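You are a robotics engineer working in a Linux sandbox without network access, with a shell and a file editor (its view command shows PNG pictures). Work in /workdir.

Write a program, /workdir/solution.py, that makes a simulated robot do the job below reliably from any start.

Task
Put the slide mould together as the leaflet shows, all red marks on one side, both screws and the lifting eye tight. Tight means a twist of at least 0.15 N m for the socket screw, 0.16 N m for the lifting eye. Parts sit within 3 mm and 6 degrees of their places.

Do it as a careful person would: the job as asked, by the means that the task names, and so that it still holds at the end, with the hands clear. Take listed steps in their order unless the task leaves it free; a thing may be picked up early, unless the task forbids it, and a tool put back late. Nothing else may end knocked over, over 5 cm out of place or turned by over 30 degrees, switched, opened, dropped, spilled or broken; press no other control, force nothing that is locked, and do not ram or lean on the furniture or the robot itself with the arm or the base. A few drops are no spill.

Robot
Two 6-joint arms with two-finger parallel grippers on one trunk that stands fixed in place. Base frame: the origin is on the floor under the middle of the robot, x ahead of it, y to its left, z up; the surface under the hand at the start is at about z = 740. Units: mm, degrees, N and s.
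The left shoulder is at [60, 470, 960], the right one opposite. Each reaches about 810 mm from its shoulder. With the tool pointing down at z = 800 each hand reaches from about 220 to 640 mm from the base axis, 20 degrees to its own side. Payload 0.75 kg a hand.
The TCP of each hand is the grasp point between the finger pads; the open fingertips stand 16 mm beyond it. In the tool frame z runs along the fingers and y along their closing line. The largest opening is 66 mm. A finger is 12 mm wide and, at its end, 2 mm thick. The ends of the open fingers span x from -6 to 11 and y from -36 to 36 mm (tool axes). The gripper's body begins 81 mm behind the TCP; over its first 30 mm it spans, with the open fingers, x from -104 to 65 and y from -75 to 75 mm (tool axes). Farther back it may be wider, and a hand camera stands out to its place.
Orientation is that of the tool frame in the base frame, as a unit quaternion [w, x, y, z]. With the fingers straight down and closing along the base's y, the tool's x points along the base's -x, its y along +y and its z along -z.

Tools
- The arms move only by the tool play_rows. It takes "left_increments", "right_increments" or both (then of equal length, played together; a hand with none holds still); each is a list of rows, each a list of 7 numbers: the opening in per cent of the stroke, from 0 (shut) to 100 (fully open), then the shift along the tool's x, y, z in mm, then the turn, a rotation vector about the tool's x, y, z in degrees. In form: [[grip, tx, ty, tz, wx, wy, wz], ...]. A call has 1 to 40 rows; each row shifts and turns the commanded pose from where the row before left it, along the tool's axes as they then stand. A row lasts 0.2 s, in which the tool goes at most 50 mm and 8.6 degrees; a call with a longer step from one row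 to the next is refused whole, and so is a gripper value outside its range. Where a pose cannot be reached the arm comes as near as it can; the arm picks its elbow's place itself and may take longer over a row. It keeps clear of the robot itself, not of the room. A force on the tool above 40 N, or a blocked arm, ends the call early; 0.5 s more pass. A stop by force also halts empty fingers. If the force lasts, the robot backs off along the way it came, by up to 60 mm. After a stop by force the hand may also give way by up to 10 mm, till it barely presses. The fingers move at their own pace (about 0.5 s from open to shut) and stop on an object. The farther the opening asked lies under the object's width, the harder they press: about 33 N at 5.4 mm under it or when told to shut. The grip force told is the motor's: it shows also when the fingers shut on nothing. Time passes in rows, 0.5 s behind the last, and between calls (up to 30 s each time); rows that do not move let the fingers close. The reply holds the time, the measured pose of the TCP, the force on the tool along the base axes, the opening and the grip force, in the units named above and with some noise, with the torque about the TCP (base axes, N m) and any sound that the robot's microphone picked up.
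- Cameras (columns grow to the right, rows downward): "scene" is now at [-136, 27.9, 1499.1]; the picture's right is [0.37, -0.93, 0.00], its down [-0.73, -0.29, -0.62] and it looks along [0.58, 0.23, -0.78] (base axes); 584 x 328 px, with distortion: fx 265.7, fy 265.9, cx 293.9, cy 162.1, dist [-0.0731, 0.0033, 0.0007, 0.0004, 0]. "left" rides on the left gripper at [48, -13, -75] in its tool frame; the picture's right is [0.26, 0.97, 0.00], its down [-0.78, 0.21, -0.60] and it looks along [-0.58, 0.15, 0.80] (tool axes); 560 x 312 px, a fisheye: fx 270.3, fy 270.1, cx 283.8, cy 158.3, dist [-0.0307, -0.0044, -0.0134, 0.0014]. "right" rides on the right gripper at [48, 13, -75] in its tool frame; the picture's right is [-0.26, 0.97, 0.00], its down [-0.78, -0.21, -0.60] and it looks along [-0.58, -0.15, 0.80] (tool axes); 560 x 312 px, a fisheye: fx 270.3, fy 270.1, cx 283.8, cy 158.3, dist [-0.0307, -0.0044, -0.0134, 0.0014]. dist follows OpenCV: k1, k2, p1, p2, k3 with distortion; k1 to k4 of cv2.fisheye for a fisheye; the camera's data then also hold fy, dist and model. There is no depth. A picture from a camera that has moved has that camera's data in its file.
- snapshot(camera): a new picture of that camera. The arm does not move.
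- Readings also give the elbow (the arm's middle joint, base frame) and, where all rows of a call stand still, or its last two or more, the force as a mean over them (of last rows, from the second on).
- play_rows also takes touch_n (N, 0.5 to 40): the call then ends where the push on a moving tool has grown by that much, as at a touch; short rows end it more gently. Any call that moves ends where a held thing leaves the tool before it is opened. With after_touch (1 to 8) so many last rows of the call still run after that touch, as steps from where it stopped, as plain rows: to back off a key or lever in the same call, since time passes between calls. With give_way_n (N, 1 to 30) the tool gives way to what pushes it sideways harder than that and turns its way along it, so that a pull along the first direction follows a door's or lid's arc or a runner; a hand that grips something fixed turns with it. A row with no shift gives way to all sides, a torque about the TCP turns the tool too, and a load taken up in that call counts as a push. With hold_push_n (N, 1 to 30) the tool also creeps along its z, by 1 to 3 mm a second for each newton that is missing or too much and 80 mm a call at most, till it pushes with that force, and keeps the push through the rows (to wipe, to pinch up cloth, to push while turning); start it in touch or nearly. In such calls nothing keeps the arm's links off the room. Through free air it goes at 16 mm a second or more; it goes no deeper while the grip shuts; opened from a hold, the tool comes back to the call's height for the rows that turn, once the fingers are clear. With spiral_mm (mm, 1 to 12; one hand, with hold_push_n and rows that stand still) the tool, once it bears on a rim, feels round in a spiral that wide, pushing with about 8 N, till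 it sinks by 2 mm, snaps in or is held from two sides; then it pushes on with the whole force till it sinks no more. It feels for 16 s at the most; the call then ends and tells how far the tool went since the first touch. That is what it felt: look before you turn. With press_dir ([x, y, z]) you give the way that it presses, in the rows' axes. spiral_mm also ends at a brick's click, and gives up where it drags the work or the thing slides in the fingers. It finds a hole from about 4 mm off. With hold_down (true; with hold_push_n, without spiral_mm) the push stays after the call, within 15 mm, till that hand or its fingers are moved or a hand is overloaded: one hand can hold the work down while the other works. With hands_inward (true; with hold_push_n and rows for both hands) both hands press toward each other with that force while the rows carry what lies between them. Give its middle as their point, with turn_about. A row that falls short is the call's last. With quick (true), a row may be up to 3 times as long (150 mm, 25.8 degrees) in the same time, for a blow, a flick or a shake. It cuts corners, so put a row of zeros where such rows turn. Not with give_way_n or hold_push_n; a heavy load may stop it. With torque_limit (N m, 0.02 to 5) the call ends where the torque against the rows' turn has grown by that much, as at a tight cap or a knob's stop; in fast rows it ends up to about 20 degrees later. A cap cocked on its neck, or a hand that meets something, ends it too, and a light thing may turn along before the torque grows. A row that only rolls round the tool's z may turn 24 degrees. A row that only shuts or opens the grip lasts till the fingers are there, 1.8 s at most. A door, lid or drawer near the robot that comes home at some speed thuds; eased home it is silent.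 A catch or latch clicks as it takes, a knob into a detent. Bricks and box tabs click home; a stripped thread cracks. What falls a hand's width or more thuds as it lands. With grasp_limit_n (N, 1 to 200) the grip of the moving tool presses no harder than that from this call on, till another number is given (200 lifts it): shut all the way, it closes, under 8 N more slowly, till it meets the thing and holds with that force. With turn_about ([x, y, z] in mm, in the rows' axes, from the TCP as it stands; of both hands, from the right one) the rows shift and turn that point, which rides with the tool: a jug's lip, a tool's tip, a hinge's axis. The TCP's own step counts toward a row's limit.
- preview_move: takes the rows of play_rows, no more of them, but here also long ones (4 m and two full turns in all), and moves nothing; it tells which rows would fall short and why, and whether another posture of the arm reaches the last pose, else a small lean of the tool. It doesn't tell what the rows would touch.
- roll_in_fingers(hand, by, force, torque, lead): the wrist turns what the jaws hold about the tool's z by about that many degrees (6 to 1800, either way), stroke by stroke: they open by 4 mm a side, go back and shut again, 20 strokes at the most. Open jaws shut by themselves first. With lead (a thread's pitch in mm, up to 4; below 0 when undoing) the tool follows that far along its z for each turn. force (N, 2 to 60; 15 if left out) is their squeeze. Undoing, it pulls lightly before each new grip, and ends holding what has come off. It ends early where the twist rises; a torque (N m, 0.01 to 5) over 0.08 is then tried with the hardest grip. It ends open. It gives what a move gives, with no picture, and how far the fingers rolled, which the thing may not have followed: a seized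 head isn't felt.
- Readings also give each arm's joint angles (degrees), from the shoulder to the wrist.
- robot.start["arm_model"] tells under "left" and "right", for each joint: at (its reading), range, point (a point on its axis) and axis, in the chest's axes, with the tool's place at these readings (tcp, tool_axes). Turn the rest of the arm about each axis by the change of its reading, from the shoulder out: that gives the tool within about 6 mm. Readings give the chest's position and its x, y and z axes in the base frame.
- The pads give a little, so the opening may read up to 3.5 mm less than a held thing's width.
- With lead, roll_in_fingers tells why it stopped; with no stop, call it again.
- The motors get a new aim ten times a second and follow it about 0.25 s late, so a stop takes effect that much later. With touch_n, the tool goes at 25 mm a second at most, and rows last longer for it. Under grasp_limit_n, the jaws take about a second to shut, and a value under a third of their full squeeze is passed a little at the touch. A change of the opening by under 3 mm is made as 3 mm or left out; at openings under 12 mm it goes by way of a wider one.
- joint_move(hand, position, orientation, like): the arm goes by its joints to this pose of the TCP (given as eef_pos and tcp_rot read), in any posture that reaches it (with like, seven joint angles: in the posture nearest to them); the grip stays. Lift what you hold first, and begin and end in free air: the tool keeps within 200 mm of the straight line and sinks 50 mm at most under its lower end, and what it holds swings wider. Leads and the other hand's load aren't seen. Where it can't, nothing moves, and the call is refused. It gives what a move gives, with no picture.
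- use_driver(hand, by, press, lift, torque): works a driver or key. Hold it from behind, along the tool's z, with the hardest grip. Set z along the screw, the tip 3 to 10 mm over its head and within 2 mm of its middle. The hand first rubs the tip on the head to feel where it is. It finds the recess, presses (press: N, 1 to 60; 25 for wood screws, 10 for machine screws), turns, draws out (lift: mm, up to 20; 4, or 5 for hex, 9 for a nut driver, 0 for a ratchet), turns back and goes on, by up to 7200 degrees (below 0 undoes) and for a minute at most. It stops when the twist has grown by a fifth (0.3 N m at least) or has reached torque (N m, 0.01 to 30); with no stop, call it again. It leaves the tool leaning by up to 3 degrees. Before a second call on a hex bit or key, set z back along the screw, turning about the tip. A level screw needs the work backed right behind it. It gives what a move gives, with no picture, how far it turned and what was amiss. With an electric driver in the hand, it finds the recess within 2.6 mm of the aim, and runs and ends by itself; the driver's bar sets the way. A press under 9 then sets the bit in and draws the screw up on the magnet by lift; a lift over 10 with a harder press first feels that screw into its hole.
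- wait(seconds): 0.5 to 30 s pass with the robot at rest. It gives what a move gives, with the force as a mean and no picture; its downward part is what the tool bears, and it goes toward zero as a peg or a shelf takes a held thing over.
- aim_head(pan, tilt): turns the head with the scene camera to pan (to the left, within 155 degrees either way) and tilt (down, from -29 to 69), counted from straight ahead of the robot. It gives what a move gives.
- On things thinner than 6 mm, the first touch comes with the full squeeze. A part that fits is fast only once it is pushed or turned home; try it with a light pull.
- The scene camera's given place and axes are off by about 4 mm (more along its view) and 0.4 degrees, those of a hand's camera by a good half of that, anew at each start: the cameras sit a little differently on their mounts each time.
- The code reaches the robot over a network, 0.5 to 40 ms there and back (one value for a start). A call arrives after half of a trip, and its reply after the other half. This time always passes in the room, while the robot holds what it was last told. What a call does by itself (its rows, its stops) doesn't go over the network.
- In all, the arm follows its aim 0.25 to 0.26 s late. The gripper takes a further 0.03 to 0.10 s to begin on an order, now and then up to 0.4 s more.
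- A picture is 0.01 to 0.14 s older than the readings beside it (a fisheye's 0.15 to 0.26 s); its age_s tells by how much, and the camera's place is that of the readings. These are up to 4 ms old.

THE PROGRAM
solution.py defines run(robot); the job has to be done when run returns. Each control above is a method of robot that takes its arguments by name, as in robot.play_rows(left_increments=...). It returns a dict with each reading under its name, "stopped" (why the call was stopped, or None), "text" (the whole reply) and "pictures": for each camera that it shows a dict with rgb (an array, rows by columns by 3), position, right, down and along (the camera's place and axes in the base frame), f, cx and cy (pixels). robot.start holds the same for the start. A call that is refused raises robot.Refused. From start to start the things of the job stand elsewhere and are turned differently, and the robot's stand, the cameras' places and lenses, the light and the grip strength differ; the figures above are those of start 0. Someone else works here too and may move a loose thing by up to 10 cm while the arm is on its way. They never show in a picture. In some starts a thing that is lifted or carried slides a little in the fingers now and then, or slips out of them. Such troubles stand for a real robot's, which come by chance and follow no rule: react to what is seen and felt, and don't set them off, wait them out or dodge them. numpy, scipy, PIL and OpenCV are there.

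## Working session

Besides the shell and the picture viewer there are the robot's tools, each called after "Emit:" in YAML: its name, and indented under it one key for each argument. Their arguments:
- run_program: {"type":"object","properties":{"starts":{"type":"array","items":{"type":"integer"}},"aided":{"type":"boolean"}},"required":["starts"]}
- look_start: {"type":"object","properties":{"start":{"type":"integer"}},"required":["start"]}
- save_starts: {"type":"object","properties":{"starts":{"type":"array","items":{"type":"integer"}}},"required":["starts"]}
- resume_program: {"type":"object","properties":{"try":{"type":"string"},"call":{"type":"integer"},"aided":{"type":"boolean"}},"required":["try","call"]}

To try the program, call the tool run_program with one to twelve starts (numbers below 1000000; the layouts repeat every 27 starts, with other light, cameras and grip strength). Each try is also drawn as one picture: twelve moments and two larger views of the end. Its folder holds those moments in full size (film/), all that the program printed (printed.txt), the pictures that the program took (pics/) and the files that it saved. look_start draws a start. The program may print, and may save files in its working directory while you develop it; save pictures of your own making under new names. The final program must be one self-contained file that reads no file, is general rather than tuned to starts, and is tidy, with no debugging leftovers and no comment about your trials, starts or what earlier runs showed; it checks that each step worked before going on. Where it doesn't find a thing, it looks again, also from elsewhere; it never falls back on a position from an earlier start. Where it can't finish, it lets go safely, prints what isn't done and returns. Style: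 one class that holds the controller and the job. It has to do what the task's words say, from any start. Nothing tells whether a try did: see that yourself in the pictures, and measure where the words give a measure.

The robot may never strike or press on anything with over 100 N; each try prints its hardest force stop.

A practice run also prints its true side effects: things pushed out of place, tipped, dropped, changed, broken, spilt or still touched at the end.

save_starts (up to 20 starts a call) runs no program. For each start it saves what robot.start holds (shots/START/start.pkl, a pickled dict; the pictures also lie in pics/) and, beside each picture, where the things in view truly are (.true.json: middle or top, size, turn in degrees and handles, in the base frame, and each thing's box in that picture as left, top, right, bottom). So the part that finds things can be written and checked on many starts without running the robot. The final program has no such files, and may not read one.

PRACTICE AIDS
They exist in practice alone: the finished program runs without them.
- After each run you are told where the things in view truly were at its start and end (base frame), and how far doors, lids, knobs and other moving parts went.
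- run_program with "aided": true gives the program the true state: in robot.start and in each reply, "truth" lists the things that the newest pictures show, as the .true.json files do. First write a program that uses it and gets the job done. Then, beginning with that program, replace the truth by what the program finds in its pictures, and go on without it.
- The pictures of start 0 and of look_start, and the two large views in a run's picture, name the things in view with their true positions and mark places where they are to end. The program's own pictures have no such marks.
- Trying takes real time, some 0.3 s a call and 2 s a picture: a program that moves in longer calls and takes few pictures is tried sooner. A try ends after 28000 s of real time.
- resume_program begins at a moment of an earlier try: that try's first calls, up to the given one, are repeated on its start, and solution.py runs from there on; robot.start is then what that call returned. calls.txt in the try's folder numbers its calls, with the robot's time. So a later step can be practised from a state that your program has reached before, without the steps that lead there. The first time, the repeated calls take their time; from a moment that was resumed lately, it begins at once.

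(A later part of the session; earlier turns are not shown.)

```bash
cd /workdir && ls . src dev runs && wc -l src/*.py dev/x_base.py
```

```text
.:
dev
old
pics
runs
shots
solution.py
src
start0
v

dev:
bundle.py
c1.py
dbg.py
e1.py
fric.pkl
fric.py
lay.py
lib0.py
load.py
mk.sh
mont.py
t1.py
t10.py
t2.py
t3.py
t4.py
t5.py
t6.py
t7.py
t8.py
t9.py
tr.py
x_base.py

runs:
003_start1
004_start0
005_start0
006_start1
007_start0
007_start4
008_start0
009_start13
010_start13
011_start13
012_start13
013_start13
014_start13
015_start13
015_start2
015_start5
016_start13
017_start13
018_start13
018_start2
019_start13
019_start2
020_start13

src:
a_geom.py
b_shapes.py
c_vision.py
d_arm.py
  179 src/a_geom.py
  154 src/b_shapes.py
  195 src/c_vision.py
   56 src/d_arm.py
  178 dev/x_base.py
  762 total
```

```bash
cd /workdir && cat src/a_geom.py src/b_shapes.py
```

```text
from types import SimpleNamespace as Record

import cv2
import numpy as np
from scipy.interpolate import CubicSpline
from scipy.optimize import least_squares
from scipy.spatial import ConvexHull
from scipy.spatial.transform import Rotation

# ---------------------------------------------------------------- frames

X, Y, Z = np.eye(3)


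def turn(vector):
    """Rotation matrix of a rotation vector in degrees."""
    return cv2.Rodrigues(np.radians(np.asarray(vector, float)))[0]


def turn_of(matrix):
    """Rotation vector, in degrees, of a rotation matrix or a frame."""
    return Rotation.from_matrix(matrix[:3, :3]).as_rotvec(degrees=True)


def frame(place=(0, 0, 0), axes=None):
    out = np.eye(4)
    out[:3, 3] = place
    if axes is not None:
        out[:3, :3] = axes
    return out


def flat(x, y, z, yaw=0.0):
    """An upright frame."""
    return frame((x, y, z), turn(Z * yaw))


def inverse(pose):
    return frame(-pose[:3, :3].T @ pose[:3, 3], pose[:3, :3].T)


def carry(pose, points):
    return np.asarray(points, float) @ pose[:3, :3].T + pose[:3, 3]


def moved(pose, step):
    """The frame after a shift (mm) and a turn (degrees) along its own axes."""
    return pose @ frame(step[:3], turn(step[3:]))


def step_between(start, end):
    gap = inverse(start) @ end
    return np.r_[gap[:3, 3], turn_of(gap)]


def shifted(pose, shift):
    return frame(pose[:3, 3] + shift, pose[:3, :3])


def heading(vector):
    return float(np.degrees(np.arctan2(vector[1], vector[0])))


def yaw_of(pose):
    return heading(pose[:2, 0])


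def wrap(angle):
    return (angle + 180) % 360 - 180


def unit(vector):
    return vector / (np.linalg.norm(vector, axis=-1, keepdims=True) + 1e-12)


def angle_between(a, b):
    return float(np.degrees(np.arccos(np.clip(unit(a) @ unit(b), -1, 1))))


# ---------------------------------------------------------------- shapes

def circle(x, y, radius, count=20):
    angles = np.arange(count) * 2 * np.pi / count
    return np.c_[x + radius * np.cos(angles), y + radius * np.sin(angles)]


def box(x0, x1, y0, y1):
    return np.array([(x0, y0), (x1, y0), (x1, y1), (x0, y1)], float)


def lifted(outline, z):
    return np.c_[outline, np.full(len(outline), float(z))]


def planes_of(points):
    """Bounding planes (outward normal, offset) of the convex hull of points."""
    return np.unique(ConvexHull(points).equations.round(4), axis=0)


def blocked(eye, points, planes, margin):
    """Which sight lines from eye to the points pass through a convex solid grown by margin."""
    start = planes[:, :3] @ eye + planes[:, 3] - margin
    slope = (points - eye) @ planes[:, :3].T
    slope[np.abs(slope) < 1e-9] = 1e-9
    crossing = -start / slope
    enter = np.where(slope < 0, crossing, 0).max(1)
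    leave = np.where(slope > 0, crossing, 1).min(1)
    return enter < leave


def new_shape(outline=None):
    """The edges by which a thing shows in a picture, and the convex solids by which it hides others.

    An edge is a point, a tangent, the normals of both faces and a shade. A rod is an upright round
    surface: x, y, and radius and height at both ends. outline gives further edges for a place of the eye."""
    return Record(edges=np.zeros((0, 13)), rods=[], solids=[], outline=outline)


def add_line(shape, outline, z, kind='top', gap=5.0, shade=0):
    """Adds a closed counter-clockwise outline. shade: +1 if darker inside, -1 if lighter."""
    for a, b in zip(outline, np.roll(outline, -1, 0)):
        length = np.linalg.norm(b - a)
        count = max(1, int(round(length / gap)))
        along = np.r_[(b - a) / length, 0]
        side = np.cross(along, Z)
        faces = {'top': (Z, side), 'mark': (Z, Z), 'foot': (side, side), 'under': (-Z, side)}[kind]
        points = lifted(a + (b - a) * ((np.arange(count) + 0.5) / count)[:, None], z)
        rest = np.tile(np.r_[along, faces[0], faces[1], shade], (count, 1))
        shape.edges = np.vstack([shape.edges, np.c_[points, rest]])


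def add_ring(shape, x, y, z, radius, kind='mark', shade=0):
    count = int(np.clip(3 * radius, 12, 30))
    add_line(shape, circle(x, y, radius / np.cos(np.pi / count), count), z, kind, 99, shade)


def add_solid(shape, outline, z0, z1):
    shape.solids.append(planes_of(np.vstack([lifted(outline, z0), lifted(outline, z1)])))


def add_block(shape, outline, z0, z1, gap=5.0, solid=True):
    add_line(shape, outline, z1, 'top', gap)
    add_line(shape, outline, z0, 'foot', 2 * gap)
    if solid:
        add_solid(shape, outline, z0, z1)


def add_rod(shape, x, y, radius, z0, z1, top_radius=None, top=True, foot='foot'):
    top_radius = top_radius or radius
    shape.rods.append((x, y, radius, z0, top_radius, z1))
    shape.solids.append(planes_of(np.vstack([lifted(circle(x, y, radius, 12), z0),
                                             lifted(circle(x, y, top_radius, 12), z1)])))
    if top:
        add_ring(shape, x, y, z1, top_radius, 'top')
    if foot:
        add_ring(shape, x, y, z0, radius, foot)


def facing(shape, eye):
    """Points, tangents and shades of the edges that face an eye given in the shape's frame."""
    edges = shape.edges
    sight = unit(eye - edges[:, :3])
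    front = np.maximum((sight * edges[:, 6:9]).sum(1), (sight * edges[:, 9:12]).sum(1)) > 0.12
    rows = [edges[front][:, [0, 1, 2, 3, 4, 5, 12]]]
    for x, y, r0, z0, r1, z1 in shape.rods:
        reach = np.hypot(eye[0] - x, eye[1] - y)
        cosine = (r0 + (r1 - r0) * (eye[2] - z0) / (z1 - z0)) / max(reach, 1e-6)
        if abs(cosine) > 0.8:
            continue
        count = max(2, int((z1 - z0) / 2))
        share = ((np.arange(count) + 0.5) / count)[:, None]
        for sign in (-1, 1):
            angle = np.arctan2(eye[1] - y, eye[0] - x) + sign * np.arccos(cosine)
            a = np.array([x + r0 * np.cos(angle), y + r0 * np.sin(angle), z0])
            b = np.array([x + r1 * np.cos(angle), y + r1 * np.sin(angle), z1])
            rows.append(np.c_[a + (b - a) * share, np.tile(np.r_[unit(b - a), 0], (count, 1))])
    return np.vstack(rows + ([shape.outline(eye)] if shape.outline else []))


def finger_shape(opening):
    """Both fingers in the tool frame at a given opening; they show by their outline."""
    blade = [(8.17, 0, 15.6), (-1.85, 0, 15.85), (8.17, 1, 15.6), (-1.85, 1, 15.85),
             (19, 4.6, -42), (20, 25.5, -42), (-22.1, 5.5, -42), (-22.1, 20, -42)]
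    knuckle = [(18.47 + 8.72 * np.cos(a), y, -50.1 + 9.27 * np.sin(a))
               for a in np.arange(24) * np.pi / 12 for y in (5, 25.3)]
    root = [(-22.1, 5.5, -42), (-22.1, 20, -42), (-33.7, 8.7, -75), (-33.7, 20, -75),
            (19, 25.5, -75), (19, 6, -75), (19, 25.5, -55), (19, 6, -55)]
    pieces = [(np.array(piece) + (0.5, opening / 2, 0.25)) * (1, side, 1)
              for side in (1, -1) for piece in (blade, knuckle, root)]

    def outline(eye):
        ahead = unit(-eye)
        across = unit(np.cross(ahead, Y))
        rows = []
        for index in (0, 1, 3, 4):
            piece = pieces[index]
            image = (piece - eye) / ((piece - eye) @ ahead)[:, None]
            hull = piece[ConvexHull(np.c_[image @ across, image @ np.cross(ahead, across)]).vertices]
            for a, b in zip(hull, np.roll(hull, -1, 0)):
                count = max(1, int(np.linalg.norm(b - a) / 1.5))
                points = a + (b - a) * ((np.arange(count) + 0.5) / count)[:, None]
                keep = points[:, 0] > (17 if index in (1, 4) else -99)
                for other, planes in enumerate(shape.solids):
                    if other != index:
                        keep &= ~blocked(eye, eye + 4 * (points - eye), planes, 0.7)
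                rows.append(np.c_[points, np.tile(np.r_[unit(b - a), -1], (count, 1))][keep])
        return np.vstack(rows)

    shape = new_shape(outline)
    shape.solids = [planes_of(piece) for piece in pieces]
    return shape


def eye_shape(stem=11.0, collar=5.0, centre=33.0, major=15.0, minor=3.9, wide=10.0, thin=3.9):
    """The lifting eye: stem along z from 0 up, ring in the x-z plane."""
    angles = np.radians(np.arange(-55, 236, 10))
    spine = np.c_[major * np.cos(angles), 0 * angles, centre + major * np.sin(angles)]
    along = np.c_[-np.sin(angles), 0 * angles, np.cos(angles)]

    def outline(eye):
        side = minor * unit(np.cross(along, eye - spine))
        return np.vstack([np.c_[spine + sign * side, along, np.zeros(len(side))] for sign in (-1, 1)])

    shape = new_shape(outline)
    add_rod(shape, 0, 0, thin, 0, stem, top=False, foot='under')
    add_rod(shape, 0, 0, wide, stem, stem + collar, foot='under')
    corners = 0.8 * minor * np.vstack([np.eye(3), -np.eye(3)])
    shape.solids += [planes_of(np.vstack([a + corners, b + corners])) for a, b in zip(spine[:-4:4], spine[4::4])]
    return shape


def sole(half, count=72):
    """A smooth closed outline, mirrored about x, through points from the toe to the heel."""
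    half = np.array(half, float)
    points = np.vstack([half, (half * (1, -1))[-2::-1]])
    run = np.r_[0, np.cumsum(np.linalg.norm(np.diff(points, axis=0), axis=1))]
    return CubicSpline(run, points, bc_type='periodic')(np.arange(count) * run[-1] / count)


def plate_shape(height, pin_radius, screw_radius, solid=True):
    shape = new_shape()
    add_block(shape, box(-115, 115, -60, 60), 0, height, solid=solid)
    for x, y in PIN_HOLES:
        add_ring(shape, x, y, height, pin_radius, shade=1)
    for x, y in SCREW_HOLES:
        add_ring(shape, x, y, height, screw_radius, shade=1)
    add_line(shape, box(-80, -40.2, -57.8, -50.1), height, 'mark', 3)
    return shape


def make_shapes():
    """Every part has its origin in the middle of its underside, and +x toward the toe."""
    shapes = {name: new_shape() for name in ('insert', 'core', 'rack', 'pin', 'screw', 'washer', 'size plug',
                                         'date plug', 'bush', 'key rest')}
    shapes['base'] = base = plate_shape(25, 5.9, 3.7)
    for x in (-20, 52):
        add_rod(base, x, 0, 2.9, 25, 31, top=False)

    shapes['cavity plate'] = cavity = plate_shape(26, 6.5, 4.2, solid=False)
    hollow = sole([(76, 0), (71.3, 15), (58, 25.9), (35, 30.6), (5, 27.9), (-25, 23.6), (-50, 23.5),
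                   (-65, 20.5), (-74.2, 11), (-76, 0)])
    add_line(cavity, hollow, 26, 'mark', 99, 1)
    for outline in (box(-89, -76, -7.5, 7.5), box(76, 89, -7.5, 7.5)):
        add_line(cavity, outline, 26, 'mark', 2.5)
    x, y = np.abs(cavity.edges[:, :2].T)
    cavity.edges = cavity.edges[(x < 70) | (x > 77) | (y > 8.5)]
    for side in (-1, 1):
        add_solid(cavity, box(-115, 115, 30.6, 60) * (1, side), 0, 26)
        add_solid(cavity, np.array([(-115, 23.6), (-25, 23.6), (20, 30.6), (-115, 31)]) * (1, side), 0, 26)
        add_solid(cavity, box(76, 115, -31, 31) * (side, 1), 0, 19)
        add_solid(cavity, box(89, 115, -31, 31) * (side, 1), 0, 26)

    shapes['top plate'] = top = plate_shape(12, 6.5, 4.25)
    add_ring(top, *BUSH_HOLE, 12, 6.25, shade=1)
    add_ring(top, *EYE_HOLE, 12, 3.8, shade=1)
    add_block(top, box(-17, 53, -28, 28), 12, 30)

    insert = shapes['insert']
    outline = sole([(75, 0), (70.1, 15), (58, 26.3), (35, 29.7), (5, 27.4), (-25, 22.7), (-50, 22.7),
                    (-65, 19.6), (-73.5, 11), (-75, 0)])
    add_line(insert, outline, 9, 'top', 99)
    add_line(insert, outline[::2], 0, 'foot', 99)
    for x, radius in ((-49, 9.2), (-20, 3.1), (18, 7.2), (52, 3.1)):
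        add_ring(insert, x, 0, 9, radius, shade=1)
    add_solid(insert, outline[::3][outline[::3, 0] > -26], 0, 9)
    add_solid(insert, outline[::3][outline[::3, 0] < -15], 0, 9)

    core = shapes['core']
    outline = sole([(69.5, 0), (65, 13), (56, 20.2), (35, 23.5), (5, 21.3), (-25, 17.2), (-50, 16.6),
                    (-61, 14.6), (-67.5, 8), (-69, 0)])
    add_line(core, outline, 9, 'top', 99)
    add_line(core, outline[::2], 0, 'foot', 99)
    core.edges = core.edges[np.abs(core.edges[:, 1]) > 7]
    first = len(core.edges)
    add_block(core, box(-88, 88, -6.4, 6.4), 2.5, 9, 2.5)
    core.edges = core.edges[(np.arange(len(core.edges)) < first) | (np.abs(core.edges[:, 0]) > 70)]
    dome = circle(0, 0, 1, 30) * (27, 20)
    add_line(core, dome + (19, 0), 9, 'foot', 99)
    add_solid(core, outline[::3][outline[::3, 0] > -26], 0, 9)
    add_solid(core, outline[::3][outline[::3, 0] < -15], 0, 9)
    core.solids.append(planes_of(np.vstack([lifted(dome[::3] * np.sqrt(1 - u * u) + (19, 0), 9 + 18 * u)
                                            for u in (0, 0.4, 0.7, 0.97)])))

    rack = shapes['rack']
    add_block(rack, box(-105, 105, -80, 80), 0, 22, 6)
    add_ring(rack, 25, 0, 22, 6.25, shade=1)
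    add_ring(rack, 75, 0, 22, 4.15, shade=1)
    for x in (-75, -25):
        add_block(rack, box(x - 3.5, x + 3.5, -72, -32), 22, 30, 4)

    add_rod(shapes['pin'], 0, 0, 5.95, 0, 56, top=False, foot=None)
    add_rod(shapes['pin'], 0, 0, 5.95, 56, 63, 3.5, foot=None)
    add_rod(shapes['screw'], 0, 0, 3.95, 0, 45, top=False)
    add_rod(shapes['screw'], 0, 0, 6.4, 45, 53)
    add_rod(shapes['washer'], 0, 0, 8, 0, 1.6, foot=None)
    shapes['washer'].rods.clear()
    add_ring(shapes['washer'], 0, 0, 1.6, 4.3)
    add_rod(shapes['size plug'], 0, 0, 8.95, 0, 10)
    add_rod(shapes['date plug'], 0, 0, 6.95, 0, 10)
    add_rod(shapes['bush'], 0, 0, 5.95, 0, 11, top=False)
    add_rod(shapes['bush'], 0, 0, 11.95, 11, 25.5)
    shapes['eye'] = eye_shape()
    add_solid(shapes['key rest'], box(-52, 52, -37, 37), 0, 23)
    return shapes


TABLE = 740.0
PIN_HOLES = [(-100, -43), (-100, 43), (100, -43), (100, 43)]
SCREW_HOLES = [(0, -46), (0, 46)]
BUSH_HOLE, EYE_HOLE = (-45, 0), (85, 0)
SHAPES = make_shapes()
```

```bash
cd /workdir && cat src/c_vision.py src/d_arm.py
```

```text
# ---------------------------------------------------------------- pictures

def new_body(shape, pose, spread=(0,) * 6, use=True):
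    """A shape at a pose, with the spread (mm, degrees, own axes) of that pose."""
    return Record(shape=shape, pose=pose, spread=np.array(spread, float), use=use, score=0.0, seen=0)


def new_view(data):
    """A picture with its camera. screens are convex solids, in the camera's frame, that hide what lies behind."""
    rgb = np.asarray(data['rgb'])
    axes = Rotation.from_matrix(np.array([data['right'], data['down'], data['along']], float).T).as_matrix()
    level = cv2.GaussianBlur(np.sqrt(rgb.astype(np.float32) + 8) * 12, (0, 0), 0.7)
    return Record(data=data, rgb=rgb, pose=frame(data['position'], axes), fisheye=data['model'] == 'fisheye',
                  slopes=[cv2.Sobel(level, cv2.CV_32F, 1 - i, i, scale=0.125) for i in (0, 1)],
                  screens=[], maps=None)


def screens_of(shape, camera, margin=0.9):
    """A shape's solids in the frame of a camera whose pose is given in the shape's frame."""
    return [np.c_[p[:, :3] @ camera[:3, :3], p[:, 3] + p[:, :3] @ camera[:3, 3] - margin] for p in shape.solids]


def project(view, points):
    """Pixels of points in the camera's frame."""
    data, k = view.data, view.data['dist']
    x, y, z = points[..., 0], points[..., 1], points[..., 2]
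    if view.fisheye:
        radius = np.hypot(x, y) + 1e-9
        angle = np.arctan2(radius, z)
        t = np.minimum(angle, 1.2) ** 2
        scale = angle * (1 + t * (k[0] + t * (k[1] + t * (k[2] + t * k[3])))) / radius
        u, v = x * scale, y * scale
    else:
        x, y = x / np.maximum(z, 1), y / np.maximum(z, 1)
        t = np.minimum(x * x + y * y, 3)
        scale = 1 + t * (k[0] + t * (k[1] + t * k[4]))
        u = x * scale + 2 * k[2] * x * y + k[3] * (t + 2 * x * x)
        v = y * scale + 2 * k[3] * x * y + k[2] * (t + 2 * y * y)
    return np.stack([u * data['f'] + data['cx'], v * data['fy'] + data['cy']], -1)


def in_picture(view, pixels, border=3):
    height, width = view.rgb.shape[:2]
    u, v = pixels[..., 0], pixels[..., 1]
    good = (u > border) & (u < width - 1 - border) & (v > border) & (v < height - 1 - border)
    if view.fisheye:
        good &= np.hypot(u - view.data['cx'], v - view.data['cy']) < 0.95 * view.data['f']
    return good


def colours(view, points):
    """The picture's colours at a grid of points in the base frame."""
    pixels = project(view, carry(inverse(view.pose), points)).astype(np.float32)
    return cv2.remap(view.rgb, pixels[..., 0], pixels[..., 1], cv2.INTER_CUBIC).astype(np.float32)


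def unhidden(view, points, bodies=(), own=None):
    """Which points of the base frame are in the picture and not hidden."""
    local = carry(inverse(view.pose), points)
    good = in_picture(view, project(view, local))
    for planes in view.screens:
        good &= ~blocked(np.zeros(3), local, planes, 0)
    for body in bodies:
        back = inverse(body.pose)
        eye, there = carry(back, view.pose[:3, 3]), carry(back, points)
        there = there + 0.8 * unit(eye - there)
        for planes in body.shape.solids:
            good &= ~blocked(eye, there, planes, -0.35 if body is own else 0)
    return good


def visible(view, body, bodies):
    edges = facing(body.shape, carry(inverse(body.pose), view.pose[:3, 3]))
    return edges[unhidden(view, carry(body.pose, edges[:, :3]), bodies, body)]


def trace(view, pose, edges):
    """Camera-frame points, pixels and unit normals in the picture of a body's edges."""
    local = inverse(view.pose) @ pose
    points = carry(local, edges[:, :3])
    pixels = project(view, points)
    along = unit(project(view, points + 0.1 * edges[:, 3:6] @ local[:3, :3].T) - pixels)
    return points, pixels, np.c_[-along[:, 1], along[:, 0]]


def match(view, pixels, normals, shades, width):
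    """Offset along each normal, and strength (0 to 1), of the best edge within about width pixels."""
    reach = int(np.ceil(2 * width + 1.5))
    steps = np.arange(-reach, reach + 0.1, 0.5)
    grid = (pixels[:, None] + steps[:, None] * normals[:, None]).astype(np.float32)
    gx, gy = (cv2.remap(s, grid[..., 0], grid[..., 1], cv2.INTER_CUBIC) for s in view.slopes)
    nx, ny = normals[:, 0, None, None], normals[:, 1, None, None]
    across, along = gx * nx + gy * ny, gy * nx - gx * ny
    power = np.sqrt((across ** 2).mean(2))
    strength = np.clip(power - 0.8 * np.sqrt((along ** 2).mean(2)) - 0.8, 0, None)
    strength = strength / (strength + 2.5) * (across.sum(2) * shades[:, None] >= 0)
    left, middle, right = power[:, :-2], power[:, 1:-1], power[:, 2:]
    peak = (middle > left) & (middle >= right)
    offsets = steps[1:-1] + 0.25 * (right - left) / np.maximum(2 * middle - left - right, 1e-6) * peak
    strength = strength[:, 1:-1] * peak
    best = (strength * np.exp(-0.5 * (offsets / width) ** 2)).argmax(1)
    rows = np.arange(len(best))
    return offsets[rows, best], strength[rows, best]


def fit(view, bodies, spread=(0,) * 6, widths=(4, 3, 2, 1.5, 1, 0.8, 0.7), pivot=None):
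    """Moves the bodies and the camera, each within its spread, till edges and picture agree.

    The camera turns about pivot, a frame given in the camera's own. Returns the share of edges found."""
    pivot = np.eye(4) if pivot is None else pivot
    used = [body for body in bodies if body.use]
    spreads = np.concatenate([spread] + [body.spread for body in used])
    free = spreads > 0
    total = np.zeros(len(spreads))
    for index, width in enumerate(widths):
        if index % 3 == 0:
            edges = [visible(view, body, bodies) for body in used]
        normal = np.diag(1 / np.where(free, spreads, 1) ** 2)
        pull = -normal @ total
        for slot, (body, rows) in enumerate(zip(used, edges), 1):
            body.seen, body.score = len(rows), 0.0
            if not len(rows):
                continue
            points, pixels, normals = trace(view, body.pose, rows)
            offsets, strength = match(view, pixels, normals, rows[:, 6], width)
            body.score = float(np.mean(np.minimum(1, 2 * strength) * np.exp(-0.5 * (offsets / 0.8) ** 2)))
            weights = strength / (1 + (offsets / (0.7 * width)) ** 2) ** 2 / (0.8 * width + 0.2) ** 2
            gain = np.stack([((project(view, points + 0.05 * axis) - pixels) * normals).sum(1) / 0.05
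                             for axis in np.eye(3)], 1)
            own = gain @ view.pose[:3, :3].T @ body.pose[:3, :3]
            eye = gain @ pivot[:3, :3]
            jacobian = np.zeros((len(rows), len(total)))
            jacobian[:, :6] = -np.c_[eye, np.radians(np.cross(carry(inverse(pivot), points), eye))]
            jacobian[:, 6 * slot:6 * slot + 6] = np.c_[own, np.radians(np.cross(rows[:, :3], own))]
            jacobian *= free
            normal += jacobian.T @ (jacobian * weights[:, None])
            pull += jacobian.T @ (weights * offsets)
        step = np.linalg.solve(normal, pull) * free
        total += step
        view.pose = moved(view.pose @ pivot, step[:6]) @ inverse(pivot)
        for slot, body in enumerate(used, 1):
            body.pose = moved(body.pose, step[6 * slot:6 * slot + 6])
    view.normal = normal
    return sum(body.score * body.seen for body in used) / max(1, sum(body.seen for body in used))


def edge_maps(view):
    """Edge strength in eight directions, thinned and then spread for a coarse search."""
    if view.maps is None:
        gx, gy = view.slopes
        xx, xy, yy = (gx * gx).mean(2), (gx * gy).mean(2), (gy * gy).mean(2)
        angle = 0.5 * np.arctan2(2 * xy, xx - yy)
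        power = np.sqrt(np.hypot(xx - yy, 2 * xy))
        v, u = np.indices(power.shape, np.float32)
        for sign in (-1, 1):
            beside = cv2.remap(power, u + sign * np.cos(angle), v + sign * np.sin(angle), cv2.INTER_LINEAR)
            power = power * (power >= beside)
        power = np.clip(power - 1.2, 0, None)
        power = power / (power + 2.5)
        view.maps = []
        for index in range(8):
            layer = (power * np.cos(angle - index * np.pi / 8) ** 8).astype(np.float32)
            layer = cv2.GaussianBlur(cv2.dilate(layer, np.ones((3, 3))), (0, 0), 1.2)
            view.maps.append(layer - 0.7 * cv2.blur(layer, (21, 21)))
        view.maps = np.array(view.maps)
    return view.maps


def search(view, body, bodies, reach, yaws, count=4):
    """The most promising poses of a body within reach (mm) in its own plane, turned by one of yaws."""
    maps = edge_maps(view)
    pitch = 1.6 * np.linalg.norm(body.pose[:3, 3] - view.pose[:3, 3]) / view.data['f']
    pitch = max(pitch, reach / 28)
    span = np.arange(-int(reach / pitch), int(reach / pitch) + 1) * pitch
    shifts = np.stack([*np.meshgrid(span, span), np.zeros((len(span),) * 2)], -1).reshape(-1, 3)
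    others = [other for other in bodies if other is not body]
    found = []
    for yaw in yaws:
        trial = new_body(body.shape, moved(body.pose, np.r_[0, 0, 0, 0, 0, yaw]))
        edges = visible(view, trial, others + [trial])
        if len(edges) < 6:
            continue
        edges = edges[np.linspace(0, len(edges) - 1, min(len(edges), 130)).astype(int)]
        points, _, normals = trace(view, trial.pose, edges)
        layer = np.round(np.arctan2(normals[:, 1], normals[:, 0]) * 8 / np.pi).astype(int) % 8
        pixels = project(view, points + (shifts @ trial.pose[:3, :3].T @ view.pose[:3, :3])[:, None])
        good = in_picture(view, pixels)
        pixels = np.round(pixels * good[..., None]).astype(int)
        scores = (maps[layer, pixels[..., 1], pixels[..., 0]] * good).mean(1).reshape(len(span), -1)
        peaks = np.flatnonzero(scores >= cv2.dilate(scores, np.ones((5, 5))))
        found += [(scores.flat[i], moved(trial.pose, np.r_[shifts[i], 0, 0, 0]))
                  for i in peaks[np.argsort(-scores.flat[peaks])[:count]]]
    return [pose for _, pose in sorted(found, key=lambda item: -item[0])[:count]]


# ---------------------------------------------------------------- arms

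DOWN = np.diag([-1.0, 1.0, -1.0])
UPPER_ARM, FOREARM, HAND = np.array([59.5, 0, 300]), 300.0, 199.75
LOWEST = np.array([-175, -104, 2, -175, -105, -175.0])
HIGHEST = np.array([175, 70, 178, 175, 126, 175.0])


def links(arm, joints):
    """Frames at the shoulder's two joints, the elbow, the wrist's three joints and the TCP."""
    frames = [frame(arm.shoulder)]
    for angle, axis, link in zip(joints, (Z * arm.sign, Y, Y, Z * arm.sign, Y, Z * arm.sign),
                                 (0 * Z, 0 * Z, UPPER_ARM, FOREARM * Z, 0 * Z, 0 * Z)):
        frames.append(frames[-1] @ frame(link, turn(axis * angle)))
    return frames[1:] + [frames[-1] @ frame(HAND * Z)]


def pose_at(arm, joints):
    return links(arm, joints)[-1]


def joints_for(arm, pose, spare=0.0):
    """The joint angles that give a pose of the TCP, or None if it is not in reach with so many mm to spare."""
    wrist = pose[:3, 3] - HAND * pose[:3, 2] - arm.shoulder
    upper, span = np.linalg.norm(UPPER_ARM), np.linalg.norm(wrist)
    if not 150 < span < upper + FOREARM - spare:
        return None
    bend = np.arccos((span ** 2 - upper ** 2 - FOREARM ** 2) / (2 * upper * FOREARM))
    kink = np.arctan2(UPPER_ARM[0], UPPER_ARM[2])
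    lean = np.arccos(wrist[2] / span) - np.arctan2(FOREARM * np.sin(bend), upper + FOREARM * np.cos(bend)) - kink
    swing = np.arctan2(wrist[1], wrist[0])
    rest = (turn(Z * np.degrees(swing)) @ turn(Y * np.degrees(lean + bend + kink))).T @ pose[:3, :3]
    joints = np.degrees([arm.sign * swing, lean, bend + kink, arm.sign * np.arctan2(rest[1, 2], rest[0, 2]),
                         np.arccos(np.clip(rest[2, 2], -1, 1)), arm.sign * np.arctan2(rest[2, 1], -rest[2, 0])])
    return joints if (joints > LOWEST).all() and (joints < HIGHEST).all() else None


def jacobian(arm, joints):
    """Shift (mm) and turn (rad) of the TCP, along the base's axes, for a radian of each joint."""
    frames = links(arm, joints)
    axes = [f[:3, :3] @ a for f, a in zip(frames, (Z * arm.sign, Y, Y, Z * arm.sign, Y, Z * arm.sign))]
    return np.array([np.r_[np.cross(a, frames[-1][:3, 3] - f[:3, 3]), a] for a, f in zip(axes, frames)]).T


def lag_terms(arm, joints, way):
    """What each joint's lag behind its command grows with: gravity's torque on it, and the way it is going."""
    frames = links(arm, joints)
    masses = ((2, (frames[1] + frames[2])[:3, 3] / 2, 0.8), (3, (frames[2] + frames[3])[:3, 3] / 2, 0.7),
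              (6, carry(frames[5], 70 * Z), 1.1))
    torque = np.zeros(6)
    for index in (1, 2):
        torque[index] = sum(0.00981 * mass * (place - frames[index][:3, 3]) @ frames[0][:3, 0]
                            for last, place, mass in masses if index < last)
    return np.c_[np.ones(6), torque, way, way * np.abs(torque)]
```

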